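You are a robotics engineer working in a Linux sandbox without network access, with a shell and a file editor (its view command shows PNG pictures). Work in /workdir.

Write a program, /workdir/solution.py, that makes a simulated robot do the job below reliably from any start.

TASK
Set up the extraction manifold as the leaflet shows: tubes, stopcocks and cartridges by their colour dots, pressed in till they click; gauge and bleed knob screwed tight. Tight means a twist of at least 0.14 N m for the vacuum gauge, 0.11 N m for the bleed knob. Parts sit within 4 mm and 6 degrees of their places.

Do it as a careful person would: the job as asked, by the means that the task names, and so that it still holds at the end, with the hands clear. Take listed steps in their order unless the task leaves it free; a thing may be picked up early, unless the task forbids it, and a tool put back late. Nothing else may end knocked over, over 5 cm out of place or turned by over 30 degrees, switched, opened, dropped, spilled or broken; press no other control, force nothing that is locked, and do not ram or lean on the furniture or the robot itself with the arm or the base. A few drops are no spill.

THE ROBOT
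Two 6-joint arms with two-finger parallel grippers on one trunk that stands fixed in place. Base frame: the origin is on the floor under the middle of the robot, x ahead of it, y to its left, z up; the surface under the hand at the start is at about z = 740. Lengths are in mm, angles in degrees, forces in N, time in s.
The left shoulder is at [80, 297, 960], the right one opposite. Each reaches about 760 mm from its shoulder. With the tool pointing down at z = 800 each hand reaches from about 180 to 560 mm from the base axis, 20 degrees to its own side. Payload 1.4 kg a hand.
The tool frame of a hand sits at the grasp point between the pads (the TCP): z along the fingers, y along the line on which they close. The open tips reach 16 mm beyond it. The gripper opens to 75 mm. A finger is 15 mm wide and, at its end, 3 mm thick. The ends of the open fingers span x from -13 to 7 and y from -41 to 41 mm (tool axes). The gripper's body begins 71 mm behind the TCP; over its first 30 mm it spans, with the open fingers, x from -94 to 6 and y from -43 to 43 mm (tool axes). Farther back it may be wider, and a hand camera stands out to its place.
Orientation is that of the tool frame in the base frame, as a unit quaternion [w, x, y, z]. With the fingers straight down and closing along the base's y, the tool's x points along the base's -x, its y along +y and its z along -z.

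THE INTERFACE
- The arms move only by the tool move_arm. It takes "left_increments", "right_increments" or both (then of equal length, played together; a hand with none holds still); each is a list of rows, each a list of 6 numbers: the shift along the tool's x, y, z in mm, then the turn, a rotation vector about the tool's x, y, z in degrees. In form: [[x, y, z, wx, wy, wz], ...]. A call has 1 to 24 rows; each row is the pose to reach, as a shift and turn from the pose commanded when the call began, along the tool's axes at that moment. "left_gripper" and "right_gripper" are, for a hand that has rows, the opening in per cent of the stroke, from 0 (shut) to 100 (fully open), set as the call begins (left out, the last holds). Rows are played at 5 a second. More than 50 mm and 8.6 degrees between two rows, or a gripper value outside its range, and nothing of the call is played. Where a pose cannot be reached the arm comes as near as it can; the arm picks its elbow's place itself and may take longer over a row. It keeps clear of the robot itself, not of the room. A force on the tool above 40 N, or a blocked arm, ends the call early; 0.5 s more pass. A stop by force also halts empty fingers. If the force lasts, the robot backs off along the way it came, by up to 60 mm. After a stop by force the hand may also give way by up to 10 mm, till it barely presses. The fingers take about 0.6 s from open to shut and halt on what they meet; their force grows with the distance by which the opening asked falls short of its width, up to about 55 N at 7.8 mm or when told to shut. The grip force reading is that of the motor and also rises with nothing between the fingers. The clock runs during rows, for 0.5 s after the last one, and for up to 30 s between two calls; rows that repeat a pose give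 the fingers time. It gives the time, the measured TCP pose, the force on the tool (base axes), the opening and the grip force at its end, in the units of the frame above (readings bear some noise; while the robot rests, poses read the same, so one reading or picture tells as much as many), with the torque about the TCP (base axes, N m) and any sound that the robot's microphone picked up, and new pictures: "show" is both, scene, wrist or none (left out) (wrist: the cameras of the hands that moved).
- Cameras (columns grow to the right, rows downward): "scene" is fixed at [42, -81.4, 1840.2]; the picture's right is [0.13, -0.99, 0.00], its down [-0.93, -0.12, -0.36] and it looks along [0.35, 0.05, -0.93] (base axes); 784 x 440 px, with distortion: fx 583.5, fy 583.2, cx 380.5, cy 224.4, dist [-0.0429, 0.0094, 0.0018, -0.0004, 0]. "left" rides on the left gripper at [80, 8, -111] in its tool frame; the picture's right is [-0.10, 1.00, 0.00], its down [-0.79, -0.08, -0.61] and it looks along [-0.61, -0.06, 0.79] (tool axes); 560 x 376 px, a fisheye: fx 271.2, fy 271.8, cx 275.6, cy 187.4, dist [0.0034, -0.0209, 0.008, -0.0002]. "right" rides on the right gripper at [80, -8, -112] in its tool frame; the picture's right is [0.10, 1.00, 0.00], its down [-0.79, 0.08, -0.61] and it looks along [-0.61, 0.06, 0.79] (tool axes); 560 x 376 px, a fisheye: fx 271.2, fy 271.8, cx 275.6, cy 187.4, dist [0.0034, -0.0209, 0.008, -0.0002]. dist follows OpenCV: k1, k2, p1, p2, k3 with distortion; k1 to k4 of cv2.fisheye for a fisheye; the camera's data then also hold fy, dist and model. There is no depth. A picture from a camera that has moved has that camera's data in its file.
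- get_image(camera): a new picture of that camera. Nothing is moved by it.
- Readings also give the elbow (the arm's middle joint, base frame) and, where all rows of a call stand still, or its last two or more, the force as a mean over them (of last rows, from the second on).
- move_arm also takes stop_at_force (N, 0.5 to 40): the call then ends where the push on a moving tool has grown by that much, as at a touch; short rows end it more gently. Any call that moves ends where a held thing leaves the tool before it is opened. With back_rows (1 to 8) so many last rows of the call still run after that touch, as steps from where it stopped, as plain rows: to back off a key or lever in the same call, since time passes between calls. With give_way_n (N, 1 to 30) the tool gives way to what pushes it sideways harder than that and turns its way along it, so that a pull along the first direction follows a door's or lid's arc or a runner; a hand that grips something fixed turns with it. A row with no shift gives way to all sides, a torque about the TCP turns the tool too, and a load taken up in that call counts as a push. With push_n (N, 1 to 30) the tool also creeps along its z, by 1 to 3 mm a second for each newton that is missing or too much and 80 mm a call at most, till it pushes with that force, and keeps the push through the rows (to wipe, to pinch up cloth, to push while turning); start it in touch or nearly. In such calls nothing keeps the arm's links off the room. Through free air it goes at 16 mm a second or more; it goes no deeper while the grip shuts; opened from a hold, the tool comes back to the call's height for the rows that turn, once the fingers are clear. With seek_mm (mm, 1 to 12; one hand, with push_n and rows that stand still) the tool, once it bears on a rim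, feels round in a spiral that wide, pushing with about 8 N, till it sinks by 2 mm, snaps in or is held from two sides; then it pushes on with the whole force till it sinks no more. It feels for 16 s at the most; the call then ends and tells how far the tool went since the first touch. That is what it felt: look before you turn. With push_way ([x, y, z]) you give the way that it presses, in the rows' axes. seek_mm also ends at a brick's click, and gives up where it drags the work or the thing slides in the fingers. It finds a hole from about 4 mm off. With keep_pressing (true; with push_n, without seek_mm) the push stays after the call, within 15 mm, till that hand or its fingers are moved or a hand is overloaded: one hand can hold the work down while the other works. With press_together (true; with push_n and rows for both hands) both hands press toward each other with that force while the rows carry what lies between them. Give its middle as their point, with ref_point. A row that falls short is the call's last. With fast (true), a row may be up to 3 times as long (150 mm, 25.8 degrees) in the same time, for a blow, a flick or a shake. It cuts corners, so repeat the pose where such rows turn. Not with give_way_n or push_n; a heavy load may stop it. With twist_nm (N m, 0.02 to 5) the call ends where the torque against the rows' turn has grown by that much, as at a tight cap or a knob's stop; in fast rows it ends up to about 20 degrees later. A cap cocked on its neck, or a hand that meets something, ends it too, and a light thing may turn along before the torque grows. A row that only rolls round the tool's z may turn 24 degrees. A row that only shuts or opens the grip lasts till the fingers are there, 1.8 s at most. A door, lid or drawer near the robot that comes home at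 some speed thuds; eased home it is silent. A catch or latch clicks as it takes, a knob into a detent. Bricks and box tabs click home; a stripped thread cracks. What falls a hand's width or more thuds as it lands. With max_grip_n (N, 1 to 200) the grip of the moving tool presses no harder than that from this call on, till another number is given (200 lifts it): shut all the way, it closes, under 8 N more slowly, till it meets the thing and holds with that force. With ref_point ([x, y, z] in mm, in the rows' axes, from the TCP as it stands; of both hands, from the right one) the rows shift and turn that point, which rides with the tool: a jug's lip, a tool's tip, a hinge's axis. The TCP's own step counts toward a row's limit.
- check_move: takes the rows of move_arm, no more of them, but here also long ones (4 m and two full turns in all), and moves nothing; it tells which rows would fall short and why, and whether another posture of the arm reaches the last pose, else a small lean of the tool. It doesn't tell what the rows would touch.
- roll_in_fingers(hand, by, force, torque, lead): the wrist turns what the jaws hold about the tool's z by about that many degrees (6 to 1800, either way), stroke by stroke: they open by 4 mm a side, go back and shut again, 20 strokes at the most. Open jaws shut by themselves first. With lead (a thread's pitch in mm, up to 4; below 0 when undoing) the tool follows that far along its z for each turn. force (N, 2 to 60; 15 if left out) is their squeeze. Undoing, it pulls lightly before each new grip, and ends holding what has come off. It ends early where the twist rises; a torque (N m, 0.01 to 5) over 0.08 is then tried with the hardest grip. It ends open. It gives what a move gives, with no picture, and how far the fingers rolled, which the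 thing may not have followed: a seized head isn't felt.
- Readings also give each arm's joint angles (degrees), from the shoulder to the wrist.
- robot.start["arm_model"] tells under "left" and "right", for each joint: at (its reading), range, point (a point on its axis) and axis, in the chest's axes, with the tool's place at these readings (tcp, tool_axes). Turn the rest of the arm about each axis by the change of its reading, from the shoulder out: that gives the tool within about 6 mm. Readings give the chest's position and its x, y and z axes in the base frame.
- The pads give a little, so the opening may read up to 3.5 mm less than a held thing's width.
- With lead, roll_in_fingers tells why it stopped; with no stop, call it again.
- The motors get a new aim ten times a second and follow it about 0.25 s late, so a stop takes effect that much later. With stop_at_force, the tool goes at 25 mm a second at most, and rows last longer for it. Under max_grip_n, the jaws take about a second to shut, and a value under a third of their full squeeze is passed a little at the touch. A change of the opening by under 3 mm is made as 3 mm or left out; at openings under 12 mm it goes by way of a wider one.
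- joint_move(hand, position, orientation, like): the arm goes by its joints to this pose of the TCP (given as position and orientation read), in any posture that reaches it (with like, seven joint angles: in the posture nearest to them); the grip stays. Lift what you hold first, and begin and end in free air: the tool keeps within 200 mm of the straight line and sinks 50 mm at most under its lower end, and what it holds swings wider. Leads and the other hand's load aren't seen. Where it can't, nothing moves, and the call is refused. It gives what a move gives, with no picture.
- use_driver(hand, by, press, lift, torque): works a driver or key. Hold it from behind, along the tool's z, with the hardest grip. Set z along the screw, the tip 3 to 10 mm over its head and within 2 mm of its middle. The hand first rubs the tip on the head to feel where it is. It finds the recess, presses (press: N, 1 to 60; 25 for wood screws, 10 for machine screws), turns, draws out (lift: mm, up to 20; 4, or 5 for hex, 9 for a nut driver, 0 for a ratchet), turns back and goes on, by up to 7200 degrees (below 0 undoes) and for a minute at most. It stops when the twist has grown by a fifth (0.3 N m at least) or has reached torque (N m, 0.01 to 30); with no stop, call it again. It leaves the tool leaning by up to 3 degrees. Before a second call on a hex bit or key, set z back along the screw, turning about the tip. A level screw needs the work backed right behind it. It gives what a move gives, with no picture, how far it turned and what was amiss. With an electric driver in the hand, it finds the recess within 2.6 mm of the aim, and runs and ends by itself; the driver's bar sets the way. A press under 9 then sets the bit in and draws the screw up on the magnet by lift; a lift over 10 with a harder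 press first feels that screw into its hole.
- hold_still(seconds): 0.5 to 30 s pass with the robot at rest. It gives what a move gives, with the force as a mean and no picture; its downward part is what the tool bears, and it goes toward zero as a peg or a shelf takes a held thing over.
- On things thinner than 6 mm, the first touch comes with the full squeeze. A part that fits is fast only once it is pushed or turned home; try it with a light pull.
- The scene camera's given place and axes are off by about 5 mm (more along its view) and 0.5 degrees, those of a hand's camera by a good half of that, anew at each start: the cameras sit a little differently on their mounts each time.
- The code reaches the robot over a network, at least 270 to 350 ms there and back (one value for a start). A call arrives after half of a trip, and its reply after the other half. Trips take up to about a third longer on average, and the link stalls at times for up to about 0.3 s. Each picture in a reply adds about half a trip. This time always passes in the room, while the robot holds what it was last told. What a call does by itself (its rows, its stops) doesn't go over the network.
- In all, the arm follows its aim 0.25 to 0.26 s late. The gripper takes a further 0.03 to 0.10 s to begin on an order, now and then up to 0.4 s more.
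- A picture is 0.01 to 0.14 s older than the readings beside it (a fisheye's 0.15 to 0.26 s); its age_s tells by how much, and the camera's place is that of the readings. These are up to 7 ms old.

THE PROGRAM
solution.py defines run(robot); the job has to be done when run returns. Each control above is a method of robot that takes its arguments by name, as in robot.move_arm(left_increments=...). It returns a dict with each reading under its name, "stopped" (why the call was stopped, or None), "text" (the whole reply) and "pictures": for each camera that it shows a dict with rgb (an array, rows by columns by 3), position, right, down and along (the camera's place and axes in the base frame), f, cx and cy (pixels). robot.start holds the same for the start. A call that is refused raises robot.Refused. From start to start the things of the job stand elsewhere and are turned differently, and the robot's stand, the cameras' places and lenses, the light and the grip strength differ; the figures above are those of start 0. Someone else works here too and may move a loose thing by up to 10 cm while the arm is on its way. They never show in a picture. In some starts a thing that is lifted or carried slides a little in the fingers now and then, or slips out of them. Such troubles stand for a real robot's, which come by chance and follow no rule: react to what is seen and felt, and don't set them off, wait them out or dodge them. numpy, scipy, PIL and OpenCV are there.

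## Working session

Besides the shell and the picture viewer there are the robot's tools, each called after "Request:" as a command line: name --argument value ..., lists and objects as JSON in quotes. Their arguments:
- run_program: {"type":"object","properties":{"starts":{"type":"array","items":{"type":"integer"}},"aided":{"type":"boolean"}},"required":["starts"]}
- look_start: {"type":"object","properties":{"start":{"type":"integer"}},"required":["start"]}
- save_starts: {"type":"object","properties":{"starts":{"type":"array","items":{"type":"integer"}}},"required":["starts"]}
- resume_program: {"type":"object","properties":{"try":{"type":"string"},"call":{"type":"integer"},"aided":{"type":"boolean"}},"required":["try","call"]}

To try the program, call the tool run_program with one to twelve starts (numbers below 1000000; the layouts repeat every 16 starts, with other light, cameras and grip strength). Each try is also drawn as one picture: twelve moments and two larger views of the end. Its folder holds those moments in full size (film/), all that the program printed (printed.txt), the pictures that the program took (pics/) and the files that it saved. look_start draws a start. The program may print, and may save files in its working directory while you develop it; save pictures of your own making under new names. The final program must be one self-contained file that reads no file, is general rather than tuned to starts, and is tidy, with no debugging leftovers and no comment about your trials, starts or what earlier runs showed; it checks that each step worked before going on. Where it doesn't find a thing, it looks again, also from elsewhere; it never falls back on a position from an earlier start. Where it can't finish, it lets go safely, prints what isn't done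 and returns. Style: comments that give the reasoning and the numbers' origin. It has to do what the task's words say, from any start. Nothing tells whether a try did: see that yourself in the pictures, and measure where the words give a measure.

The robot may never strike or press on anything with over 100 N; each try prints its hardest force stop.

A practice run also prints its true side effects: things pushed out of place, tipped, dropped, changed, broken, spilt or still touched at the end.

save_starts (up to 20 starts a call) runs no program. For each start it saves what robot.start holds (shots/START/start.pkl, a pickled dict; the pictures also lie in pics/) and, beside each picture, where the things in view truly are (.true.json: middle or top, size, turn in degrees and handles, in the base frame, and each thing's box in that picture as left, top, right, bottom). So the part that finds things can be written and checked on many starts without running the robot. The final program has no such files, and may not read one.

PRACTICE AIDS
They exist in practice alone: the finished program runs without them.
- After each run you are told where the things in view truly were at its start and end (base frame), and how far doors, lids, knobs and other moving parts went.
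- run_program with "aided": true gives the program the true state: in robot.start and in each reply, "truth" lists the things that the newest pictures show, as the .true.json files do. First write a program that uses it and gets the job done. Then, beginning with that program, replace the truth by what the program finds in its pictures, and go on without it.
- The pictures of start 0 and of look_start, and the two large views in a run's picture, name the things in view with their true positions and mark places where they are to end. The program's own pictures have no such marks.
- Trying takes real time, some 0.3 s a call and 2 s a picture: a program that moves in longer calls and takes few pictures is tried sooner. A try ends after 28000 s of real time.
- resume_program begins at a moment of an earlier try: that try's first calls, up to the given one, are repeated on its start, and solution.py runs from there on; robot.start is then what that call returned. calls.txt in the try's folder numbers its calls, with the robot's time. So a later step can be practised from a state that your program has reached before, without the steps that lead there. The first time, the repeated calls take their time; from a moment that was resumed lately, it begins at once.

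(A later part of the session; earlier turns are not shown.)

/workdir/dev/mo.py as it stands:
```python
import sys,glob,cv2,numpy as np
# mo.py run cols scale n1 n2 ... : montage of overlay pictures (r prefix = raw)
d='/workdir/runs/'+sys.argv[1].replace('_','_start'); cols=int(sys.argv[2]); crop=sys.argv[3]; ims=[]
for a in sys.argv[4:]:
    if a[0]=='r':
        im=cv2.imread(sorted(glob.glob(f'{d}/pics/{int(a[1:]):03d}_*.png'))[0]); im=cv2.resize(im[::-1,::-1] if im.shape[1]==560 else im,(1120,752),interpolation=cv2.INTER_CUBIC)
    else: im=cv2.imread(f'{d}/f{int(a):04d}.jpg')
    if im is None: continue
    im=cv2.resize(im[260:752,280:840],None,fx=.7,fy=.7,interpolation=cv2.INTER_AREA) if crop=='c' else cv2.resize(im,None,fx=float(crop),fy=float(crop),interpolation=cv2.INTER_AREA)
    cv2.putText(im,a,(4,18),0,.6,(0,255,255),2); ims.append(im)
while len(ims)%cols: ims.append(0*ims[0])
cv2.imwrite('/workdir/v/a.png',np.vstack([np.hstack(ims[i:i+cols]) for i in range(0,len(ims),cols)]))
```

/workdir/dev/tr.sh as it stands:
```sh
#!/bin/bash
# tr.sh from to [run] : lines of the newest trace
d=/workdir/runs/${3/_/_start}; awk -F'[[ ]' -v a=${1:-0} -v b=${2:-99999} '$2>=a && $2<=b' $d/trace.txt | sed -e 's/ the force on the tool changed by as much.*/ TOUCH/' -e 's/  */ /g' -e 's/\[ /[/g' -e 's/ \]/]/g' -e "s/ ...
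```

```bash
cd /workdir/dev; cat ov.sh st.sh; ls -d ../*039*151* ../*/*039*151* 2>/dev/null; W=190 ./st.sh 760 1000 039_151 | head -230
```

```text
#!/bin/bash
# ov.sh run [pattern]
grep -E "${2:-TROUBLE|>> (drag|relocate)}" /workdir/runs/${1/_/_start}/trace.txt | sed -e 's/  */ /g' -e 's/\[ /[/g' -e 's/ [0-9]*s\]/]/' | cut -c1-${W:-150}
#!/bin/bash
# st.sh from to run : compact move lines (at, F, T, gap)
W=400 ./tr.sh $1 $2 $3 | sed -E -e 's/ [0-9]+s\]/]/' -e 's/ d \[[^]]*\] err/ e/' -e 's/max_grip_n/G/; s/stop_at_force/S/; s/open: /o/' -e 's/stopped in row [0-9]+ \([a-z]+ hand\)://' -e 's/ sp \[[^]]*\]//' | cut -c1-${W:-150}
../runs/039_start151
[760] r 14 e [0.5 0.8 -0.2] 0.3 at [348. -85.2 1010.] F [-0.1 0.4 0.2] T [-1 0 1] gap 17.4 
[761] r 6 e [-0.5 -0.7 1.3] 0.4 at [402.3 -153.3 986.6] F [0.3 0. -0.5] T [-4 -1 -1] gap 17.4 
[762] look r d [-0.1 -0.4 -0.5 -0. 0.1 -0.1] lid:151/74 tank:14/100 tray:129/87 leaflet:46/100 HELD [0.2 0.2 -0.2 -0. -2.7 -0.] 39 0.91
[763] r 4 e [0.8 0.5 -0.6] 0.7 at [403.6 -152. 974.8] F [-1. -0.4 0.3] T [3 0 3] gap 17.4 
[764] look r d [0.1 0. -0. -0. 0. 0.] lid:145/76 tank:15/100 tray:109/88 leaflet:47/100 HELD [-1. 0.1 -0.2 -0.1 0.6 0.] 32 0.82
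[765] r 5 e [-0.2 -1.1 -1.1] 0.5 at [402.8 -152.6 967.9] F [0.8 0.7 0.4] T [-1 3 2] gap 17.4 {S: 8}
[766] r 1 e [-0.2 0.5 0.5] 0.1 at [402.9 -151.3 966.8] F [0.8 0.6 0.3] T [-1 1 -2] gap 17.4 {S: 8}
[766] offset [-0.2 0.4 11.5]
[767] r 5 e [-0.3 -0.6 2.2] 0.2 at [402.5 -151.7 961.6] F [0.2 0.3 5.7] T [-1 5 -2] gap 17.4 
[768] r 2 e [0.8 0.9 3.2] 0.7 at [402.5 -151.8 961.2] F [-0.4 -0.1 4.1] T [-5 0 2] gap 17.4 
[769] r 2 e [5.7 3.9 6.5] 2.6 at [401.7 -152.2 960.5] F [1.1 0.1 9.6] T [-4 1 0] gap 17.4 
[770] r 2 e [5.5 6.1 7.4] 2.8 at [402.3 -152.8 959.4] F [0.8 0.7 11.6] T [3 2 0] gap 17.4 
[771] r 2 e [6.3 6.7 8.9] 3.3 at [402.5 -153.5 958.5] F [0.9 0.9 14.9] T [4 6 -5] gap 17.4 
[772] r 2 e [7.5 6.1 10.1] 3.6 at [402.1 -153.3 957.4] F [0.2 0.6 17.5] T [0 7 -2] gap 17.4 
[773] r 2 e [10.9 8. 12.1] 4.4 at [401.7 -153.5 956.8] F [0.4 1.1 20.6] T [3 5 -2] gap 17.4 
[774] r 2 e [13.4 7.1 11.6] 5.0 at [400.8 -153.2 953.8] F [1. -0.2 17.4] T [-2 0 -1] gap 17.4 heard: snap
[775] r 2 e [15.5 12.2 13.5] 6.1 at [399.8 -154.7 950.9] F [0.9 1.7 23.5] T [6 -1 -3] gap 17.4 
[776] r 2 e [8.7 4.9 9.7] 3.3 at [402.6 -152.7 953.5] F [0.8 0.4 16.5] T [3 3 0] gap 17.4 
[777] r 2 e [0.2 -1.2 4.1] 0.6 at [403. -152.2 955.2] F [0.6 0.8 7.9] T [-6 5 -4] gap 17.4 
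[778] r 2 e [-5.7 -5.2 -0.8] 1.5 at [403.3 -151. 955.9] F [-1.1 -0.1 -2.2] T [-7 1 1] gap 17.4 
[778] offset [0.2 0.6 0.5]
[778] offset [0.2 0.6 0.5]
[778] >> release off [0.2 0.6 0.5] tilt 0.1
[779] r 1 e [-0.5 -0.1 0.2] 0.3 at [402.8 -151. 956.] F [1.4 0.5 2.2] T [1 6 -6] gap 17.4 
[780] r 1 e [0.2 0.2 1.] 0.5 at [403.6 -151. 956.7] F [0.9 1. -0.2] T [-3 0 0] gap 37.4 {o37.0}
[781] r 7 e [-0.1 0. -0.6] 0.2 at [403.5 -150.9 1009.] F [-0.6 0.2 -0.1] T [0 -2 -1] gap 37.4 
[781] CHECKPOINT fit_on_lid green cartridge
[781] >> seize green cartridge@tray[-21. -0. 4.] left lean35 tilt0 h45
[782] r 4 e [1. 0.5 -1.4] 0.1 at [385.4 -158.9 1042.6] F [-0.4 -1.3 -0.5] T [-3 -1 -2] gap 37.4 
[783] r 23 e [0.8 -0.1 0.6] 0.5 at [294.4 -543.1 981.] F [-1.1 -0.7 -0.5] T [2 4 1] gap 37.4 
[784] r 4 e [1.5 -0.8 1.2] 0.5 at [277.4 -558.2 977.9] F [0.5 0.5 0.2] T [4 2 -1] gap 37.4 
[785] l 22 e [-0.7 1.1 0.1] 0.4 at [322.7 196.8 844.8] F [0.7 0.4 -1.] T [-2 2 -5] gap 30.2 {o30.0}
[786] look l d [0.2 0.2 0.1 -0. -0.1 0.] lid:156/63 tank:41/93 tray:121/92 stand:53/100 leaflet:20/71
[787] l 3 e [1. -1.5 1.] 0.1 at [324.1 194.5 836.6] F [0.2 -0.5 0.8] T [1 1 -2] gap 30.2 
[788] l 5 e [0.5 1.1 -0.2] 0.2 at [323.6 197.1 811.2] F [0.1 -0.1 0.7] T [6 2 0] gap 30.2 
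[789] l 5 e [-0.5 -0.6 -0.1] 0.2 at [322.6 195.5 793.3] F [0.4 1. 1.3] T [2 2 -2] gap 30.2 {S: 6}
[790] l 1 e [-0.1 -0.9 -0.] 0.3 at [323. 195.1 793.4] F [0.3 0.5 0.1] T [0 3 0] gap 17.9 {G: 200, o0.0}
[791] l 6 e [-0.6 0.1 -0.2] 0.1 at [322.3 195. 834.2] F [0.8 -0.4 -0.5] T [-4 3 0] gap 17.9 
[791] >> put green cartridge@lid[-18. 0. 62.]
[792] l 15 e [0.4 2. 1.6] 0.6 at [573.8 108.9 850.8] F [-1.3 0.7 0.6] T [1 -7 2] gap 17.9 
[793] l 15 e [1. -0.5 -1.3] 0.2 at [404.6 -112.4 983.2] F [0.9 -1.5 0.2] T [4 1 1] gap 17.9 
[794] look l d [-0.5 -0.2 0. -0.1 0.1 0.] lid:177/73 tank:11/100 stand:78/100 leaflet:38/93 HELD [-0.1 0.2 0.1 0.6 -1.4 -0.] 42 0.82
[795] l 3 e [-1. 0.8 1.] 0.3 at [402.7 -111. 975.5] F [-1.4 1.2 -0.8] T [0 -2 2] gap 17.9 
[796] look l d [-0.3 -0.2 -0.1 0. 0. 0.] lid:176/75 tank:13/100 stand:78/100 leaflet:40/93 HELD [0.2 0.2 -0. 0.7 -1. -0.] 38 0.75
[796] offset [-1.2 0.3 21.2]
[797] l 4 e [0.1 0.7 -1.1] 0.4 at [403.8 -110.7 967.1] F [1.2 -0.8 0.2] T [1 -4 -1] gap 17.9 {S: 8}
[798] l 1 e [0.2 -1. -0.3] 0.2 at [403.9 -112.4 965.3] F [-0.6 0.6 -0.9] T [-3 0 -2] gap 17.9 {S: 8}
[798] offset [0.4 -1. 10.7]
[799] l 1 e [0.8 -0.2 0.7] 0.3 at [404.5 -111.6 965.8] F [1.3 -0.9 0.2] T [0 -2 3] gap 17.9 {S: 8}
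[799] offset [0.9 -0.3 11.2]
[800] l 1 e [0.2 0.3 -0.5] 0.3 at [403.4 -111.5 964.2] F [1. -1.1 0.6] T [1 1 0] gap 17.9 {S: 8}
[800] offset [-0.5 -0. 9.5]
[801] l 4 e [-0.5 0.1 2.7] 0.3 at [403.4 -111.1 961.3] F [-1.1 2.4 1.7] T [5 0 0] gap 17.9 
[802] l 2 e [7.1 -13.2 12.7] 4.6 at [402.9 -109.8 959.6] F [-0.7 -0.1 5.1] T [-8 -5 -3] gap 17.9 
[803] l 2 e [12.9 -18.2 18.1] 6.6 at [402.6 -108.3 958.] F [-0.8 -0.6 7.8] T [-13 -4 3] gap 17.9 
[804] l 2 e [18.8 -22.7 22.6] 8.8 at [401.4 -108.2 956.1] F [1.1 -0.3 11.1] T [-14 -9 2] gap 17.9 
[805] l 2 e [20. -27.1 26.6] 10.0 at [401.7 -107.8 955.1] F [-0.2 0.1 13.8] T [-13 -6 0] gap 17.9 
[806] l 2 e [24.4 -33.8 30.7] 12.1 at [401. -107.4 953.1] F [0.7 -0.7 17.9] T [-13 -5 -2] gap 17.9 
[807] l 2 e [26. -36. 32.3] 12.7 at [400.5 -106.6 950.9] F [0.8 -0.8 19.5] T [-14 -9 1] gap 17.9 
[808] l 2 e [27.9 -40.3 33.3] 14.0 at [401. -106.1 947.] F [1.7 -2. 20.9] T [-17 -8 -3] gap 17.9 heard: snap
[809] l 2 e [28.6 -42.1 35.6] 14.7 at [400.9 -105.7 944.] F [0.7 -0.7 23.8] T [-14 -9 -1] gap 17.9 
[810] l 2 e [15.1 -25.2 27.4] 9.0 at [402.7 -107.6 950.1] F [-0.7 0.3 18.] T [-3 -1 -5] gap 17.9 
[811] l 2 e [7.3 -11.7 15.3] 4.5 at [403.6 -109.6 953.] F [-0.2 1.1 6.7] T [-5 -3 4] gap 17.9 
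[812] l 2 e [1. -4.8 6.7] 1.7 at [403.8 -110.2 954.4] F [-2. 2.2 1.7] T [-6 -4 1] gap 17.9 
[812] offset [0. 1.7 -0.3]
[812] offset [0. 1.7 -0.3]
[812] >> release off [0. 1.7 -0.3] tilt 0.9
[813] l 1 e [-0.2 -0.8 1.1] 0.2 at [403.9 -110.7 955.5] F [0.4 -0.5 0.2] T [0 -4 -2] gap 17.9 
[814] l 1 e [-0.6 -1.2 1.1] 0.2 at [403.5 -111.1 955.5] F [0. 0.1 -0.2] T [0 1 -4] gap 36.9 {o37.0}
[815] l 7 e [-0.1 1.2 1.] 0.2 at [403.1 -110.3 1007.9] F [-1.3 1.5 -1.1] T [-1 -2 -4] gap 36.9 
[815] CHECKPOINT fit_on_lid yellow cartridge
[815] >> seize yellow cartridge@tray[21. -0. 4.] right lean20 tilt0 h45
[816] l 4 e [0.1 0.2 -1.4] 0.1 at [389.7 -94. 1041.5] F [0. 0.6 -0.4] T [0 -3 3] gap 36.9 
[817] l 23 e [-0.4 0.5 -0.6] 0.3 at [458.8 398. 1010.5] F [2.3 0.7 1.2] T [-1 4 -3] gap 36.9 
[818] l 16 e [-1.1 0.8 0.2] 0.3 at [274.9 558.2 976.9] F [-0.4 -2. -1.3] T [2 -1 5] gap 36.9 
[819] r 23 e [1.3 -1. 0.1] 0.3 at [498.6 -241. 964.5] F [-3.4 -0.4 -1.5] T [0 -5 0] gap 37.4 
[820] r 22 e [1.3 -0.4 -0.1] 0.2 at [307.2 155.1 916.4] F [0.4 -1.2 0.3] T [-1 -2 2] gap 37.4 
[821] r 5 e [-0.5 -0.8 -1.3] 0.2 at [305.4 154.6 845.3] F [0.8 0.5 -0.2] T [0 4 -3] gap 37.4 {o37.0}
[822] look r d [-0.1 -0.2 0.1 0. 0. -0.] tray:78/96
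[823] r 3 e [-0.1 -0.1 2.] 0.1 at [305.7 155.4 839.5] F [-0.8 0.4 0.7] T [2 -4 0] gap 37.4 
[824] r 5 e [0.2 -0.2 -0.9] 0.1 at [306. 155.3 811.2] F [0.4 -0.8 1.2] T [0 5 -1] gap 37.4 
[825] r 5 e [0. 0.1 -0.2] 0.1 at [305.9 155.6 793.9] F [0.2 0.2 0.1] T [-4 3 -3] gap 37.4 {S: 6}
[826] r 1 e [-0.1 0. -0.2] 0.2 at [305.7 155.5 793.9] F [-0.3 0.2 2.1] T [-3 1 -2] gap 17.6 {G: 200, o0.0}
[827] r 6 e [0.5 0.5 -2.8] 0.1 at [305.9 156.2 832.1] F [0.5 0.5 0.2] T [3 -2 1] gap 14.8 
[827] >> put yellow cartridge@lid[-54. 0. 62.]
[828] r 6 e [0.1 0.3 0.9] 0.3 at [351.1 115. 847.9] F [0.7 2.1 -0.1] T [-2 3 -4] gap 14.8 
[829] r 12 e [0.2 0.4 -1.] 0.4 at [412.5 -32.7 1009.2] F [-0.2 -0.2 -1.] T [3 -3 3] gap 14.8 
[830] r 5 e [-0.9 -1.3 -0.] 0.2 at [406.3 -81.6 985.2] F [-0.2 1.2 0.3] T [-1 -1 -7] gap 14.8 
[831] look r d [0.5 -0.1 -0.2 -0.1 0.1 -0.1] tray:65/87 lid:148/81 leaflet:33/100 HELD [3. 0.3 7.1 -0.1 -1.7 -0.] 25 0.78
[832] r 4 e [0.6 -0.4 0.1] 0.3 at [407.9 -83.6 978.3] F [2.4 0.7 1.] T [-4 2 1] gap 14.8 
[833] look r d [0. -0.3 -0.1 -0. 0. 0.] tray:44/86 lid:138/81 leaflet:33/100 HELD [0.1 0. 0. -0.1 -0.2 0.] 24 0.75
[834] r 3 e [1.1 0.2 1.2] 0.2 at [408.2 -83. 969.4] F [0.2 0.5 0.6] T [0 3 -5] gap 14.8 
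[835] look r d [0. -0. -0.3 0. -0. 0.] tray:41/85 lid:128/77 leaflet:33/100 HELD [0.1 0.1 0.1 -0. -0.2 0.] 21 0.7
[835] offset [0.5 0.3 21.6]
[836] r 5 e [-0.4 -0.1 -2.] 0.3 at [406.8 -83.4 959.8] F [2.6 -0.6 0.5] T [-2 0 1] gap 14.8 {S: 8}
[837] r 1 e [-0.6 -0. 0.5] 0.4 at [406.6 -83.2 959.9] F [1. -0.1 0.3] T [0 4 -2] gap 14.8 {S: 8}
[837] offset [-0.9 -0.1 11.6]
[838] r 1 e [0.2 0.2 -0.5] 0.1 at [407.4 -82.8 958.2] F [0.8 0.5 -0.3] T [0 4 2] gap 14.8 {S: 8}
[838] offset [0.1 0.4 10.]
[839] r 5 e [-0.5 0.2 -0.6] 0.2 at [406.9 -83.2 951.6] F [1.9 0.4 0.2] T [0 -3 -3] gap 14.8 
[840] r 2 e [-0.2 0.2 1.5] 0.6 at [409.9 -86.8 949.8] F [0.3 1.6 1.6] T [2 4 0] gap 14.8 
[841] r 2 e [2. -0.3 1.4] 0.8 at [407.8 -88.9 944.9] F [-0.9 -1.8 0.6] T [0 -4 -1] gap 14.8 
[842] r 2 e [4.2 3.9 2.1] 1.8 at [400.5 -97.8 938.2] F [1.3 1. 2.3] T [-8 0 1] gap 14.8 
[842] offset [-8.2 -18.2 -10.3]
[842] offset [-8.2 -18.2 -10.3]
[843] r 7 e [0.3 1. -1.3] 0.3 at [400.9 -97.1 969.2] F [-0.2 -0.3 -3.7] T [9 -2 -2] gap 14.7 
[844] r 5 e [-0.8 -1.6 0.9] 0.8 at [406.4 -84.7 969.3] F [-1.3 -0.7 -3.2] T [6 2 0] gap 14.7 
[845] look r d [0.2 -0. 0.3 0. 0. 0.] tray:38/79 leaflet:34/100 HELD?
[845] offset [-0.8 -2.1 21.]
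[846] r 4 e [0. -0. -0.4] 0.2 at [407.1 -82.5 961.4] F [0.5 0.5 -2.7] T [3 0 2] gap 14.7 {S: 8}
[847] r 2 e [0.1 0.1 0.5] 0.2 at [407.2 -82.4 959.8] F [0.1 -0.2 -2.8] T [2 0 -2] gap 14.7 {S: 8}
[847] offset [0. 0.2 11.4]
[848] r 5 e [1.4 1.2 1.1] 0.3 at [408.5 -81.3 953.3] F [0.7 0.8 0.8] T [2 1 0] gap 14.7 
[849] r 2 e [1.4 1.9 2.4] 0.9 at [407.2 -82.7 950.7] F [0.8 0.4 0.8] T [0 3 2] gap 14.7 
[850] r 2 e [1.9 4. 2.5] 1.1 at [404.9 -85.8 945.5] F [-0.1 0.2 -0.5] T [3 3 1] gap 14.7 
[851] r 2 e [2.9 5. 2.4] 1.8 at [398.3 -91. 938.1] F [-1.9 1.1 -1.3] T [1 1 -1] gap 14.7 
[851] offset [-10.9 -10.8 -10.4]
[851] offset [-10.9 -10.8 -10.4]
[852] r 7 e [0.1 1.8 -0.1] 0.4 at [398.9 -90. 970.2] F [-2.4 -0.8 -4.6] T [12 1 -2] gap 14.7 
[853] r 4 e [-0.5 -1.5 -1.7] 0.6 at [406.7 -84.4 966.8] F [1.5 0.2 -3.5] T [8 2 0] gap 14.7 
[854] look r d [-0.1 0.4 0.1 -0. -0. -0.] tray:38/79 leaflet:34/100 HELD?
[854] offset [-1.2 -1.7 18.5]
[855] r 4 e [1.5 -0.5 3.] 0.7 at [409.1 -81.7 964.5] F [0. -0.7 0.6] T [-2 1 -3] gap 14.7 {S: 8}
[856] r 3 e [0.1 0.3 -1.3] 0.1 at [407.8 -81. 957.9] F [0.6 1.1 1.9] T [-3 4 1] gap 14.6 {S: 8}
[856] offset [0.3 1.8 9.6]
[857] r 4 e [2. 1.8 5.] 0.7 at [409.7 -79.6 957.1] F [1.1 0.3 8.6] T [-15 7 -1] gap 14.6 
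[858] r 2 e [1.1 1.8 4.7] 0.7 at [411.1 -80.5 956.9] F [1.4 1.3 5.7] T [-9 4 1] gap 14.6 
[859] r 2 e [0.7 2.1 6.4] 0.6 at [412.1 -81.7 956.] F [-2. -2.3 7.7] T [-7 3 0] gap 14.6 
[860] r 2 e [10.5 11.7 11.1] 4.3 at [410.7 -84.9 955.1] F [0.9 1.8 13.1] T [-14 -3 1] gap 14.6 
[861] r 2 e [9.5 11.8 12.3] 4.2 at [410.9 -84.7 954.4] F [-0.9 2. 15.5] T [-12 2 3] gap 14.6 
[862] r 2 e [13.1 12.3 13.7] 5.3 at [409.2 -84.8 953.1] F [-0.7 2.1 15.8] T [-21 -5 -2] gap 14.6 
[863] r 2 e [17.2 14.3 15.7] 6.4 at [407.9 -85.5 951.4] F [1.4 2. 19.8] T [-23 -6 2] gap 14.6 
[864] r 2 e [14.9 15.8 17.7] 6.4 at [408.1 -86.2 950.4] F [-1.5 2.9 23.8] T [-26 -1 2] gap 14.6 
[865] r 2 e [21.3 17. 18.7] 7.6 at [407.3 -85.5 948.6] F [1.2 3.6 25.5] T [-30 -3 1] gap 14.6 
[866] r 2 e [19.3 16.2 19.] 7.4 at [407. -85.3 945.9] F [0.6 3.6 26.7] T [-33 -3 3] gap 14.6 
[867] r 2 e [11.4 7.3 16.6] 4.6 at [408.7 -83.4 950.5] F [-0.8 0.9 22.2] T [-31 3 -2] gap 14.6 
[868] r 2 e [9. 4.8 12.] 3.2 at [410.2 -82.4 952.9] F [0. 0. 14.] T [-24 3 -3] gap 14.6 
[869] r 2 e [3.3 1.9 5.9] 1.6 at [411. -82.2 954.3] F [-2. -0.1 5.8] T [-11 3 0] gap 14.6 
[870] r 2 e [5. 1.8 3.5] 1.5 at [409.6 -80.2 955.4] F [-0.7 0.1 1.8] T [-4 -4 1] gap 14.6 
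[870] offset [3.3 1.3 7.]
[870] offset [3.3 1.3 7.]
[871] r 4 e [0.7 0.9 1.3] 0.2 at [410.6 -79.9 971.7] F [-0.4 -1. -1.2] T [0 -1 0] gap 14.6 
[872] r 3 e [1.6 1.8 0.3] 0.7 at [408.9 -81.2 968.3] F [-0.5 0.4 -1.2] T [-1 -1 0] gap 14.6 
[873] look r d [-0.3 -0. -0.2 0. -0. -0.] tray:42/81 leaflet:32/100 HELD [0.1 0.1 0.2 0. -0.2 0.] 18 0.62
[873] offset [2.1 2.1 20.6]
[874] r 5 e [0.9 0.6 -0.] 0.3 at [407.6 -84.1 961.5] F [1.8 2. 0.1] T [-3 1 1] gap 14.6 {S: 8}
[875] r 2 e [0.5 0.1 0.9] 0.3 at [407. -84.3 959.9] F [2.3 2.6 1.5] T [0 -4 0] gap 14.6 {S: 8}
[875] offset [0.2 -0.8 11.8]
[876] r 1 e [-0. 0.7 -0.4] 0.1 at [406.7 -84.1 958.2] F [3.3 2.2 0.7] T [-1 7 1] gap 14.6 {S: 8}
[876] offset [-0.1 -0.8 10.1]
[877] r 1 e [-0.4 0.3 -0.2] 0.3 at [406.3 -84.3 958.] F [1.6 2.5 0.6] T [2 2 1] gap 14.6 {S: 8}
[877] offset [-0.6 -1. 9.8]
[878] r 4 e [-0.3 0.5 3.9] 0.4 at [406.5 -84.2 956.] F [0.8 2.7 7.8] T [-14 3 1] gap 14.6 
[879] r 2 e [-0.5 -2.4 3.4] 0.5 at [408.7 -82.4 956.2] F [0.6 0.1 7.1] T [-16 1 -2] gap 14.6 
[880] r 2 e [0.6 1.1 5.8] 0.9 at [409.2 -84.3 955.5] F [-1.5 0.8 6.8] T [-9 1 1] gap 14.6 
[881] r 2 e [8. 5.9 10.2] 3.3 at [408. -85.8 954.5] F [1. 1.4 14.2] T [-16 1 2] gap 14.6 
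[882] r 2 e [7. 7.2 11.2] 3.3 at [408.5 -86.5 954.] F [0.2 1.3 18.3] T [-25 4 1] gap 14.6 
[883] r 2 e [7.6 9.5 12.5] 4.1 at [408. -87.1 953.7] F [0.7 3. 19.] T [-19 -2 1] gap 14.6 
[884] r 2 e [7.8 8.5 13.9] 3.9 at [408.4 -86.8 953.3] F [-0.4 1.8 20.] T [-28 1 -2] gap 14.6 
[885] r 2 e [11.4 12.6 15.6] 5.2 at [406.7 -87.7 951.2] F [-1. 3. 20.8] T [-20 -3 5] gap 14.6 
[886] r 2 e [17.7 14.5 18.4] 7.0 at [405.8 -87.5 949.4] F [1.8 2.7 25.2] T [-29 -4 1] gap 14.6 
[887] r 2 e [14.9 16.4 18.4] 6.9 at [405.7 -88.3 946.2] F [-0.5 4.3 26.9] T [-30 -5 0] gap 14.6 
[888] r 2 e [10.3 5.5 14.9] 4.1 at [408.2 -85.7 950.4] F [-0.5 0.4 22.4] T [-34 2 0] gap 14.6 
[889] r 2 e [6.6 3.5 10.7] 2.6 at [410.1 -84.9 953.3] F [-0.5 0. 15.1] T [-23 5 0] gap 14.6 
[890] r 2 e [1.8 0.3 4.8] 0.8 at [411. -84. 955.2] F [1.7 1.2 7.3] T [-14 8 1] gap 14.6 
[891] r 2 e [-3.8 -3.7 -0.7] 1.6 at [415.7 -81.3 956.8] F [0.2 0.5 2.2] T [-9 8 -4] gap 14.6 
[891] offset [11.3 1.4 8.6]
[891] offset [11.3 1.4 8.6]
[892] r 3 e [-3. -2.4 -1.2] 0.9 at [412.5 -83.5 969.2] F [-0.3 -0.4 -0.1] T [3 -1 4] gap 14.6 
[893] r 4 e [2.3 0.2 1.4] 0.8 at [409.6 -82.9 969.4] F [-1.5 0. 0.4] T [-3 3 4] gap 14.6 
[894] look r d [-0.2 0.1 -0.1 0. -0. -0.] tray:41/80 leaflet:33/100 HELD [0.1 0.2 0.2 0. -0. 0.] 16 0.62
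[894] offset [3.3 -0. 21.6]
[895] r 5 e [1.1 -0.2 -1.1] 0.4 at [406.1 -83.1 960.7] F [2.4 1.4 1.6] T [-3 0 2] gap 14.6 {S: 8}
[896] r 1 e [0.3 -0.4 0.1] 0.3 at [405.4 -83.2 959.2] F [2.8 0.7 -0.2] T [-1 3 3] gap 14.6 {S: 8}
[896] offset [-1.1 -0. 11.]
[897] r 5 e [0.4 0.8 3.8] 0.3 at [405.4 -82. 955.9] F [0.7 0.2 8.7] T [-14 3 3] gap 14.6 
[898] r 2 e [-1. 1.2 3.6] 0.8 at [405.6 -82.4 955.8] F [-1.3 0.3 5.5] T [-11 1 4] gap 14.6 
[899] r 2 e [4. 3.4 6.8] 1.7 at [403.3 -86. 954.9] F [-0.3 1. 7.5] T [-13 2 -2] gap 14.6 
[900] r 2 e [4.5 5.4 9.5] 2.4 at [399. -88.1 953.8] F [1. 0.8 14.1] T [-23 -2 0] gap 14.6 
[901] r 2 e [3. 7.5 10.6] 2.5 at [399.5 -89.5 953.3] F [-0.5 1.8 15.4] T [-18 -4 -1] gap 14.6 
[902] r 2 e [4.7 7.6 12.1] 3.3 at [397.9 -90.7 952.2] F [-1.2 2.8 20.4] T [-26 -9 -2] gap 14.6 
[903] r 2 e [6.7 6.7 12.8] 3.2 at [396.4 -90.9 951.7] F [-1.5 1.3 20.5] T [-24 -15 -3] gap 14.6 
[904] r 2 e [2.2 3.2 2.2] 1.1 at [395.5 -89.2 948.2] F [0.1 0.4 1.3] T [-6 -2 4] gap 14.6 
[904] offset [-12.2 -8.6 -0.2]
[904] offset [-12.2 -8.6 -0.2]
[905] r 5 e [-1.9 -0.3 -0.1] 0.8 at [393.6 -89.5 970.5] F [-1.6 -1.2 -0.9] T [-3 -1 0] gap 14.6 
[906] r 5 e [-1.9 -1.1 -0.3] 0.7 at [405.4 -84.2 968.] F [0.6 0.7 0.2] T [-2 -3 -4] gap 14.6 
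[907] look r d [0.1 -0.1 0.2 0. 0. 0.] tray:41/84 leaflet:34/100 HELD [0.1 0.2 0.1 -0. 0. 0.] 16 0.62
[907] offset [-1.6 -1.8 19.7]
[908] r 4 e [-0. -0.3 0.3] 0.2 at [408.7 -83. 962.1] F [0.3 -0.2 0.1] T [-3 -1 2] gap 14.6 {S: 8}
[909] r 2 e [0.2 0. 0.7] 0.2 at [408.8 -82.5 959.9] F [1.5 1.4 -0.2] T [-1 -1 2] gap 14.6 {S: 8}
[909] offset [1.5 0.1 11.7]
[910] r 6 e [0.6 -0.1 -0.7] 0.2 at [409. -82.5 951.5] F [0.2 0.7 0.9] T [3 3 2] gap 14.6 
[911] r 2 e [1.5 1.2 0.4] 0.8 at [407. -83.4 948.6] F [-0.1 1.3 0.8] T [2 -2 -2] gap 14.6 
[912] r 2 e [1.5 2.9 -0.4] 1.4 at [402.8 -84.8 942.4] F [-1.3 -2. -0.1] T [-5 1 2] gap 14.6 
[913] r 2 e [9. 12.7 4.1] 4.2 at [399.8 -90.2 938.9] F [0. 2.6 5.1] T [-1 -1 3] gap 14.6 
[914] r 2 e [5.8 4.8 0.7] 2.0 at [399.8 -87.8 939.7] F [0.1 1.4 0.1] T [-2 -6 5] gap 14.6 
[914] offset [-9.4 -6.7 -8.7]
[914] offset [-9.4 -6.7 -8.7]
[915] r 7 e [0.3 0.9 -0.5] 0.3 at [400. -86.7 969.7] F [-2.3 -0.5 -0.7] T [5 -2 0] gap 14.6 
[916] r 3 e [-0.4 -0.4 -1.5] 0.6 at [407. -83.5 966.8] F [1.7 0.2 0.] T [0 -2 1] gap 14.6 
[917] look r d [0.1 0. 0.2 0. 0. 0.] tray:41/84 leaflet:33/100 HELD [0.1 0.1 0.2 -0.1 -0.1 0.] 14 0.54
[917] offset [-0.3 -1.1 18.4]
[918] r 4 e [0.1 -1.4 1.1] 0.1 at [407.4 -81.2 962.8] F [0.4 0. 0.1] T [1 3 0] gap 14.6 {S: 8}
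[919] r 2 e [0.5 0.9 0.9] 0.2 at [407.8 -78.9 960.] F [0.8 -0.3 0.7] T [-3 1 3] gap 14.6 {S: 8}
[919] offset [0.7 4. 11.8]
[920] r 1 e [-0.2 0.6 -0.7] 0.2 at [407.1 -79.1 958.] F [1. -0.8 1.2] T [0 0 -2] gap 14.6 {S: 8}
[920] offset [-0.2 3.8 9.8]
[921] r 1 e [-0.8 -0.1 -0.6] 0.1 at [406.6 -79.9 957.6] F [-0.6 -0.1 -0.1] T [-1 -2 -1] gap 14.6 {S: 8}
[921] offset [-0.6 3. 9.4]
[922] r 4 e [0.1 -1. 0.6] 0.1 at [407.4 -80.8 952.8] F [0.6 0. 1.2] T [-2 -2 -1] gap 14.6 
[923] r 2 e [0.4 0.6 0.4] 0.5 at [406.8 -84.2 948.7] F [0.8 1.4 -0.2] T [2 0 -2] gap 14.6 
[924] r 2 e [1.8 2.7 1.6] 0.8 at [406.1 -84.7 944.3] F [-1.2 0.9 -0.4] T [3 -1 2] gap 14.6 
[925] r 2 e [5.5 5.5 2.7] 2.0 at [400.8 -88. 937.9] F [-1. 0.6 1.7] T [-2 1 0] gap 14.6 
[925] offset [-8.5 -7.2 -10.4]
[925] offset [-8.5 -7.2 -10.4]
[926] r 7 e [0.4 0.4 0.5] 0.2 at [401.1 -87.4 970.8] F [-1.9 -0.8 -0.7] T [4 -1 -2] gap 14.6 
[927] r 4 e [0.4 -0.2 -1.3] 0.3 at [407.7 -83.3 966.9] F [2.3 0.9 1.8] T [-4 2 5] gap 14.6 
[928] look r d [0.3 0.1 0.3 -0. 0. 0.] tray:41/84 leaflet:33/100 HELD [0.1 0.1 0.2 -0.3 0.1 0.] 14 0.5
[928] offset [0.8 -1.4 18.7]
[929] r 3 e [-0.4 0.1 -0.] 0.3 at [406.5 -85.6 961.8] F [0.6 1.8 0.] T [-3 -2 2] gap 14.6 {S: 8}
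[930] r 2 e [-0.1 -0.7 -0.3] 0.3 at [406.7 -86.1 958.9] F [1.4 0.6 0.2] T [-1 1 -2] gap 14.6 {S: 8}
[930] offset [-0.4 -3.5 10.7]
[931] r 5 e [0.7 1. 0.5] 0.3 at [407.6 -84.7 952.6] F [1.3 0.2 -0.5] T [-2 1 3] gap 14.6 
[932] r 2 e [-0. 4.1 2.] 1.4 at [406.9 -86.5 949.3] F [0.8 2. 1.2] T [-1 1 0] gap 14.6 
[933] r 2 e [0.7 4.6 2.3] 1.4 at [405.6 -86.7 944.9] F [0.2 0.9 0.6] T [3 1 2] gap 14.6 
[934] r 2 e [3.8 7.6 4.6] 2.4 at [403.2 -89. 940.2] F [-0.3 1.8 0.9] T [-4 4 6] gap 14.6 
[935] r 2 e [8.5 11.4 5.9] 4.0 at [400.5 -89.5 933.5] F [0.6 1.4 4.2] T [-4 -6 -2] gap 14.6 
[936] r 2 e [9.6 16.6 8.3] 5.3 at [399.7 -89.6 928.7] F [-2. 3.8 6.4] T [-11 -9 3] gap 14.6 
[937] r 2 e [17.4 17.1 13.7] 7.1 at [398.5 -89.2 926.6] F [-0.2 3.6 16.9] T [-26 -19 5] gap 14.6 
```

```bash
cd /workdir; cat src/j_job.py
```

```text
# ---------------------------------------------------------------- the job

# Valve parts: how deep they drop before the thread takes, how deep they end, the pitch, and a
# grip that slips at about 0.35 N m. So the fingers act as a torque wrench, at twice what is asked.
THREADS = {'gauge': (4.5, 8.5, 1.25, 24), 'knob': (0, 6.5, 1.1, 26)}
# The twist that counts as tight, over what the joints' friction takes: 0.14 N m and three times the
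# noise of a mean of two readings.
TIGHT = 0.195


class Job(Handler):
    """The steps of the leaflet."""

    def __init__(self, robot):
        super().__init__(robot)
        self.reasons = {}

    def fit(self, thing, seat, place, depth, slides=(0,)):
        def goals():
            there = thing.seat is seat and not thing.astray and apart(thing.pose, seat.pose @ pose(place))[0] < 10
            return [] if there else [Site(self.world, thing, seat, pose(place), depth, slide) for slide in slides]

        self.bring(thing, goals)

    def fit_valve(self, thing):
        depth = THREADS[thing.kind][0]
        self.fit(thing, self.world.tank, (*VALVE_HOLES[thing.kind], BLOCK_TOP - depth), depth)
        self.screw(thing)

    def screw(self, thing):
        """Turn a valve part clockwise, stroke by stroke, till the fingers slip on it."""
        world, (first, last, pitch, squeeze) = self.world, THREADS[thing.kind]
        hole = pose((*VALVE_HOLES[thing.kind], BLOCK_TOP))
        hand, frame_, angle = best_stroke(Site(world, thing, world.tank, raised(hole, -last)))
        arm, width = self.arms[hand], ROUND_GRIPS[thing.kind][0]
        angles, opening = np.linspace(0, angle, int(angle / 7.5) + 2), width + 2 * SLACK
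        site = Site(world, thing, world.tank, raised(hole, -thing.depth))
        thing.pose = site.at

        def at(angle_, depth):
            return world.tank.pose @ raised(hole, -min(depth, last)) @ spun(2, -angle_) @ frame_

        # The arm's error changes along the stroke, so its far end gets a picture too.
        self.travel(arm, at(angle, thing.depth - site.hover(frame_)), opening)
        self.match(arm.view())
        self.approach(arm, site, frame_, opening)
        twists, length = [0.0] * 3, round(360 * (last - first) / pitch)
        for turned in range(round(360 * (thing.depth - first) / pitch), length + 4 * 360, angle):
            # In the first turn the hand runs ahead of the thread, which presses the part into it.
            depth, lead = first + pitch * turned / 360, pitch / 360 + (turned < 360) / angle
            arm.follow([at(a, depth + lead * a) for a in angles[1:]], 0.5, True, opening=0, max_grip_n=squeeze)
            twists.append(arm.torque[2])
            if abs(arm.gap - width) > PAD_GIVE:
                arm.relax()
                arm.grip(opening)
                world.mishaps.append(arm.place())
                thing.astray = turned < 360
                raise Trouble(f'the fingers slipped off the {thing.name}')
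            arm.follow([at(a, depth + pitch * angle / 360) for a in angles[-2::-1]], 0, True, opening=opening)
            # No stroke more than needed: at about 0.5 N m the tank begins to turn on the bench.
            thing.done = np.mean(twists[-2:]) > np.clip(np.median(twists), 0, 0.08) + TIGHT
            if turned >= 360:
                thing.depth = last if thing.done else min(depth, last)
                thing.pose = world.tank.pose @ raised(hole, -thing.depth)
            if thing.done:
                arm.withdraw()
                self.belief.loosen(world.tank, (1.5, 1.5, 0, 0, 0, 1))
                self.confirm(arm, thing)
                return
            # Past the thread's length, a weak twist means that the fingers slip too soon.
            if turned > length + 180:
                squeeze = min(1.1 * squeeze, 45)
        raise Impasse(f'the {thing.name} does not get tight')

    def fit_into_tank(self, thing, height):
        """The rack and the lid: a picture has to show them in place."""
        tank = self.world.tank
        self.fit(thing, tank, (0, 0, height), TANK_RIM - height)
        arm = min(self.arms.values(), key=lambda some: apart(some.place(), tank.pose)[0])
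        for skip in range(3):
            if thing in self.match(self.look_at(apply(tank.pose, (0, 0, 140)), skip) if skip else arm.view())[1]:
                if max(apart(thing.pose, raised(tank.pose, height))) < 4:
                    thing.done = True
                    return
        raise Trouble(f'the {thing.name} does not sit right')

    def fit_tube(self, tube):
        """Where the tank's rim is in the hand's way, a tube slides the last bit down its hole."""
        self.fit(tube, self.world.rack, (PORTS[tube.colour], 0, 4), RACK_TOP - 4, (0, 12, 20, 30))
        tube.done = True

    def stand_up(self, part):
        """A lying part goes into the tray first, while the lid is not yet in the way."""
        with contextlib.suppress(Trouble):
            self.bring(part, lambda: [] if part.seat else free_holes(self.world, part))

    def fit_on_lid(self, part):
        """Stopcocks and the plug go 7 mm into the lid, cartridges 8 mm into the stopcocks."""
        lid, x = self.world.lid, PORTS[part.colour or 'grey']
        height, depth = (LID_TOP + 20, 8) if part.kind == 'cartridge' else (LID_TOP - 7, 7)
        if part.kind == 'cartridge' and not any(t.kind == 'stopcock' and t.colour == part.colour for t in self.world.riders(lid)):
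            raise Impasse(f'the {part.name} has no stopcock to go on')
        if part.seat is lid and not part.astray:
            self.press_again(part)
        else:
            self.fit(part, lid, (x, 0, height), depth)
        if not part.done:
            raise Trouble(f'the {part.name} was not heard to click')

    def press_again(self, part):
        """Press a part that stands in its socket, with the grip that suits that place best."""
        site = Site(self.world, part, part.seat, inverse(part.seat.pose) @ part.pose, part.depth)
        cost, hand, number = transfer(site, site)
        if np.isinf(cost):
            raise Impasse(f'no hand gets at the {part.name}')
        arm, frame_ = self.arms[hand], site.table.frame[number]
        self.seize(arm, site, number)
        self.click_home(arm, site)
        self.release(arm, site, frame_ @ arm.hold)

    def attempt(self, step, things):
        """Do a step for each of the things; one that fails is tried again after the others."""
        for _ in range(3):
            for thing in things:
                if not thing.done:
                    try:
                        step(thing)
                    except Trouble as trouble:
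                        self.reasons[thing] = trouble
        return all(thing.done for thing in things)

    def assemble(self):
        world = self.world
        # From the far port to the near one, so that nothing is carried over parts that stand already.
        tubes, cartridges, stopcocks = (sorted(world.parts[kind], key=lambda t: -PORTS[t.colour]) for kind in TRAY_ROWS)
        self.attempt(self.fit_valve, [world.gauge, world.knob])
        if self.attempt(lambda rack: self.fit_into_tank(rack, TANK_FLOOR), [world.rack]) and self.attempt(self.fit_tube, tubes):
            for cartridge in cartridges:
                self.stand_up(cartridge)
            if self.attempt(lambda lid: self.fit_into_tank(lid, LID_HEIGHT), [world.lid]):
                self.attempt(self.fit_on_lid, [world.plug] + stopcocks)
                # A part that fell between the cartridges in the tray can be got at once these are gone.
                self.attempt(self.fit_on_lid, cartridges + [world.plug] + stopcocks)

    def finish(self):
        """Empty hands, out of the way, and a word on what is left."""
        for arm in self.arms.values():
            with contextlib.suppress(Trouble):
                arm.withdraw()
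                if arm.load:
                    self.set_down(arm)
                self.travel(arm, PARKED)
        world = self.world
        for thing in world.things:
            if not thing.done and thing not in (world.tank, world.tray, world.stand, world.leaflet):
                print(f'Not done: the {thing.name} ({self.reasons.get(thing, "an earlier step failed")}).')


def run(robot):
    job = Job(robot)
    try:
        job.survey()
        job.assemble()
    except Exception as trouble:
        # Whatever has gone wrong, the hands are still to be emptied and the rest is to be reported.
        print(f'Stopped: {trouble}.')
    job.finish()
```

```bash
cd /workdir/dev; OMP_NUM_THREADS=1 python mo.py 039_151 3 1 822 831 835 845 854 873; cat /workdir/src/i_hands.py
```

```text
# ---------------------------------------------------------------- taking and placing

# Where to try next if a part misses its hole: across and along the closing line. Across comes
# first, as only that way can a part have shifted between the pads.
ASIDE = ((0, 0), (0, 0), (1.5, 0), (-1.5, 0), (0, 1.5), (0, -1.5), (3, 0), (-3, 0), (4.5, 0), (-4.5, 0))


class Handler(Scout):
    """Takes things and puts them down, each time aiming from a picture taken just before."""

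    def lower(self, arm, T, step):
        """Go down to a pose or till something bears; friction can fake a light touch, so it is tried twice."""
        for force in (6, 11):
            if arm.line(T, step, stop_at_force=force) or arm.place()[2, 3] < T[2, 3] + 6.5:
                return

    def approach(self, arm, site, frame_, opening):
        """Bring the open fingers round a thing."""
        thing = site.thing

        def at(height):
            return raised(thing.pose @ frame_, height)

        self.travel(arm, at(site.hover(frame_)), opening)
        self.confirm(arm, thing)
        if max(apart(site.at, thing.pose)) > 6:
            raise Trouble(f'the {thing.name} is not quite where it seemed')
        if site.hover(frame_) > 36:
            arm.line(at(site.hover(frame_) - 9), 4)
        arm.line(at(18), 6)
        if thing.seat is None:
            self.confirm(arm, thing)
        self.lower(arm, at(0), 4)
        if apart(arm.place(), at(0))[0] > 7:
            thing.astray = thing.seat is None
            raise Trouble(f'the fingers do not get round the {thing.name}')

    def seize(self, arm, site, number):
        thing, table = site.thing, site.table
        frame_, width, span = table.frame[number], table.width[number], table.span[number]
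        opening = site.opening(arm.hand, frame_, span)
        self.approach(arm, site, frame_, opening)
        # The pads bring a thing into the middle and square it to themselves; the rest of a miss stays.
        miss = to_row(inverse(arm.place()) @ thing.pose @ frame_) * (1, 0, 1, 0, 1, 0)
        arm.grip(0, max_grip_n=200)
        if not width - PAD_GIVE < arm.gap < span + 2.5:
            thing.astray = thing.seat is None or arm.gap < width
            arm.grip(opening)
            raise Trouble(f'the fingers missed the {thing.name}')
        if thing is self.world.lid:
            frame_ = table.frame[table.key == table.key[number]][0]
        arm.take(thing, from_row(miss) @ inverse(frame_), width, span)

    def put(self, arm, site):
        """Set the held thing into a site and let go of it."""
        thing, planned, spin = arm.load, None, None

        def at(height):
            return raised(site.place() @ spin @ inverse(arm.hold), height)

        for across, along in ASIDE:
            # A thing that has slid far in the fingers needs another pose of the hand.
            for _ in range(2):
                if planned is None or max(apart(planned, arm.hold)) > 6:
                    planned, (cost, spin) = arm.hold, site.spin_for(arm.hand, arm.hold, arm.span)
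                    if np.isinf(cost):
                        raise Trouble(f'the {thing.name} lies badly in the hand')
                    self.travel(arm, at(site.lift))
                    if site.seat is self.world.tray or site.twist:
                        self.confirm(arm, site.seat)
                    else:
                        self.match(arm.view(), [site.seat])
            arm.line(at(site.depth + 12), 3.5)
            self.match(arm.view(), [site.seat])
            # One try has failed by now, and the foot of a long part that no picture explains can be anywhere.
            if arm.doubts > 2 and thing.kind in ('tube', 'cartridge'):
                raise Trouble(f'the {thing.name} has shifted in the hand')
            closing = unit(at(0)[:3, 1] * (1, 1, 0))
            aside = across * np.cross(closing, EZ) + along * closing
            aim = pose(aside) @ at(0)
            # Near full stretch a small turn of the tool is a large one of the elbow, which overshoots.
            if site.seat is self.world.lid and apart(aim, arm.place())[1] < 2.5:
                aim = pose(aside - self.offset(arm, site)) @ arm.place()
            # Short steps use up the joints' friction before the part meets the rim.
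            for height in (5.5, 3, 2.5, 2):
                arm.line(raised(aim, site.depth + height), 2, stop_at_force=8)
                if height < 4 and np.hypot(*(self.offset(arm, site) - aside)[:2]) < 0.6:
                    break
            if site.seat is self.world.lid:
                arm.line(raised(aim, site.depth - 4), 1.5)
                seated = self.click_home(arm, site)
            else:
                self.lower(arm, raised(aim, 0 if site.slide else -4), 2 if site.depth < 30 else 4.5)
                seated = self.offset(arm, site)[2] < max(3.5, site.depth / 6)
            if seated and (not site.twist or self.start_thread(arm, site)):
                self.release(arm, site, spun(2, -site.twist) @ spin)
                return
            rise = site.depth + 14 - self.offset(arm, site)[2]
            if rise < 2 and not seated:
                raise Trouble(f'something is in the way of the {thing.name}')
            arm.line(raised(arm.place(), rise), 5, trust=0)
        raise Trouble(f'the {thing.name} does not go in')

    def offset(self, arm, site):
        """How far the foot of the thing in the hand is from its place."""
        return (arm.place() @ arm.hold - site.place())[:3, 3]

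    def start_thread(self, arm, site):
        """Press a valve part into its hole and turn it a little. True if it then holds against a light pull."""
        arm.press(8)
        arm.relax()
        turned = arm.place() @ arm.hold @ spun(2, -site.twist) @ inverse(arm.hold)
        arm.line(raised(turned, -0.5), 12, trust=0)
        arm.line(raised(turned, 9), 1.5, trust=0, stop_at_force=7)
        return (arm.place() - turned)[2, 3] < 4.5 and arm.line(turned, 2, trust=0)

    def click_home(self, arm, site):
        """Press a part into its socket till it snaps. False if it has missed the socket.

        One that is in but does not snap stays there: pulling it out would lift the lid.
        """
        part, rim = arm.load, site.depth - 2.5
        # The fits take up to 25 N, and friction in the joints eats some 6 N of what is asked.
        for most in (32, 41):
            # A cartridge is tight from the start; the other parts drop most of the way.
            part.done = arm.press(most, np.inf if part.kind == 'cartridge' else site.place()[2, 3] + rim)
            offset = self.offset(arm, site)
            if part.done or np.hypot(*offset[:2]) > 4.5 or not -4 < offset[2] < rim:
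                return part.done
        return True

    def release(self, arm, site, spin):
        thing = arm.load
        frame_ = spin @ inverse(arm.hold)
        arm.relax()
        if site.seat is None:
            site.local = pose(self.offset(arm, site) * (1, 1, 0)) @ site.local
        arm.load = thing.holder = None
        self.settle(thing, site, spin)
        arm.grip(site.opening(arm.hand, frame_, arm.span))
        arm.line(raised(arm.place(), site.hover(frame_)))

    def set_down(self, arm):
        """Get rid of a held thing where it can be taken anew: in a free hole, or else on the bench."""
        thing = arm.load
        for find in (free_holes, free_spots):
            sites = find(self.world, thing)
            costs = [site.spin_for(arm.hand, arm.hold, arm.span)[0] for site in sites]
            for k in np.argsort(costs)[:2]:
                if arm.load and np.isfinite(costs[k]):
                    with contextlib.suppress(Trouble):
                        self.put(arm, sites[k])
        if arm.load:
            self.let_go(arm)

    def let_go(self, arm):
        """Lower a held thing, leaning as it does, onto the most open spot in reach."""
        thing, room, now = arm.load, bench_room(self.world, arm.load), pose(axes=arm.place()[:3, :3])
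        points = skin(thing.solids(now @ arm.hold))[:, :3]
        height = BENCH + 30 - min(points[:, 2].min(), -12)
        spots = [spun(2, swing, shoulder(arm.hand) * (1, 1, 0)) @ spun(2, yaw, (radius, 0, height))
                 for swing in range(-72, 73, 8) for radius in (280, 350, 420) for yaw in range(0, 360, 20)]
        spot = min(spots, key=lambda T: strain(posture(arm.hand, T @ now)) + self.world.bad_luck(T @ now)
                   + 600 / max(room(apply(T, points)).min(), 1))
        self.world.mishaps.append(spot @ now)
        self.travel(arm, spot @ now)
        self.lower(arm, raised(spot @ now, -36), 3)
        arm.relax()
        arm.lose()
        arm.grip(STROKE)
        arm.withdraw()

    def fetch(self, site):
        """Get a small thing out of an awkward place with any pinch, and put it where it can be taken properly."""
        hand, frame_, opening = rough_grip(site)
        arm, thing = self.arms[hand], site.thing
        self.approach(arm, site, frame_, opening)
        arm.grip(0, max_grip_n=25)
        if arm.gap < 3:
            thing.astray = True
            arm.grip(opening)
            raise Trouble(f'the fingers missed the {thing.name}')
        # It may still turn between the pads, so only nearly shut fingers mean that it is lost.
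        arm.take(thing, inverse(frame_), PAD_GIVE + 3, opening)
        arm.withdraw()
        self.let_go(arm)

    def drag(self, site):
        """Pull the lid along the bench toward where it can be lifted."""
        pull = best_drag(self.world, site)
        if pull is None:
            raise Impasse('the lid is out of reach')
        hand, frame_, hook, shift = pull
        arm, opening = self.arms[hand], 60 if hook else 32
        self.approach(arm, site, frame_, opening)
        if not hook:
            arm.grip(0, max_grip_n=30)
        # The soft wrist is set against the lid's friction of about 2 N, and a hook is kept down.
        start, force = arm.place(), 2 * unit(shift) - 1.0 * hook * EZ
        count = int(np.linalg.norm(shift) / 7) + 1
        arm.follow([straining(hand, pose(shift * k / count) @ start, force * min(1, k / 3), 16 * EZ)
                    for k in range(1, count + 1)], 0, stop_at_force=18)
        arm.relax()
        self.world.put(site.thing, pose((arm.place() - start)[:3, 3] * (1, 1, 0)) @ site.thing.pose)
        site.thing.astray = True
        arm.grip(opening)
        arm.withdraw()

    def recover(self, thing, sites):
        """Get back to empty hands and a known place for the thing."""
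        for arm in self.arms.values():
            arm.withdraw()
            if arm.load:
                self.set_down(arm)
        self.catch_up()
        if thing.astray:
            self.relocate(thing, sites)

    def bring(self, thing, goals):
        """Carry a thing to one of the sites that `goals` gives, with as many stops and new tries as it needs."""
        sites, reason = goals(), 'it takes too many stops'
        for _ in range(10):
            try:
                self.recover(thing, sites)
                local = thing.pose if thing.seat is None else inverse(thing.seat.pose) @ thing.pose
                start, ends = Site(self.world, thing, thing.seat, local, thing.depth), goals()
                if not ends:
                    return
                leg = route(self.world, start, ends)
                if leg:
                    hand, number, end = leg
                    arm, sites = self.arms[hand], [start, end]
                    self.seize(arm, start, number)
                    arm.line(raised(arm.place(), start.lift))
                    self.put(arm, end)
                    if end in ends:
                        return
                    # A stopcock that was held by the very tips may have turned, so it is looked at again.
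                    thing.astray = thing.kind == 'stopcock' and not start.table.firm[number]
                elif thing is self.world.lid and start.own.high[:, 2].max() < BENCH + LID_TOP + 5:
                    self.drag(start)
                elif thing.kind in RESTS and thing.seat is None:
                    self.fetch(start)
                else:
                    raise Impasse(f'no hand can bring the {thing.name} to its place')
            except Impasse:
                raise
            except Trouble as trouble:
                reason = trouble
                self.world.mishaps += [arm.place() for arm in self.arms.values()]
        raise Impasse(f'gave up on the {thing.name}: {reason}')
```

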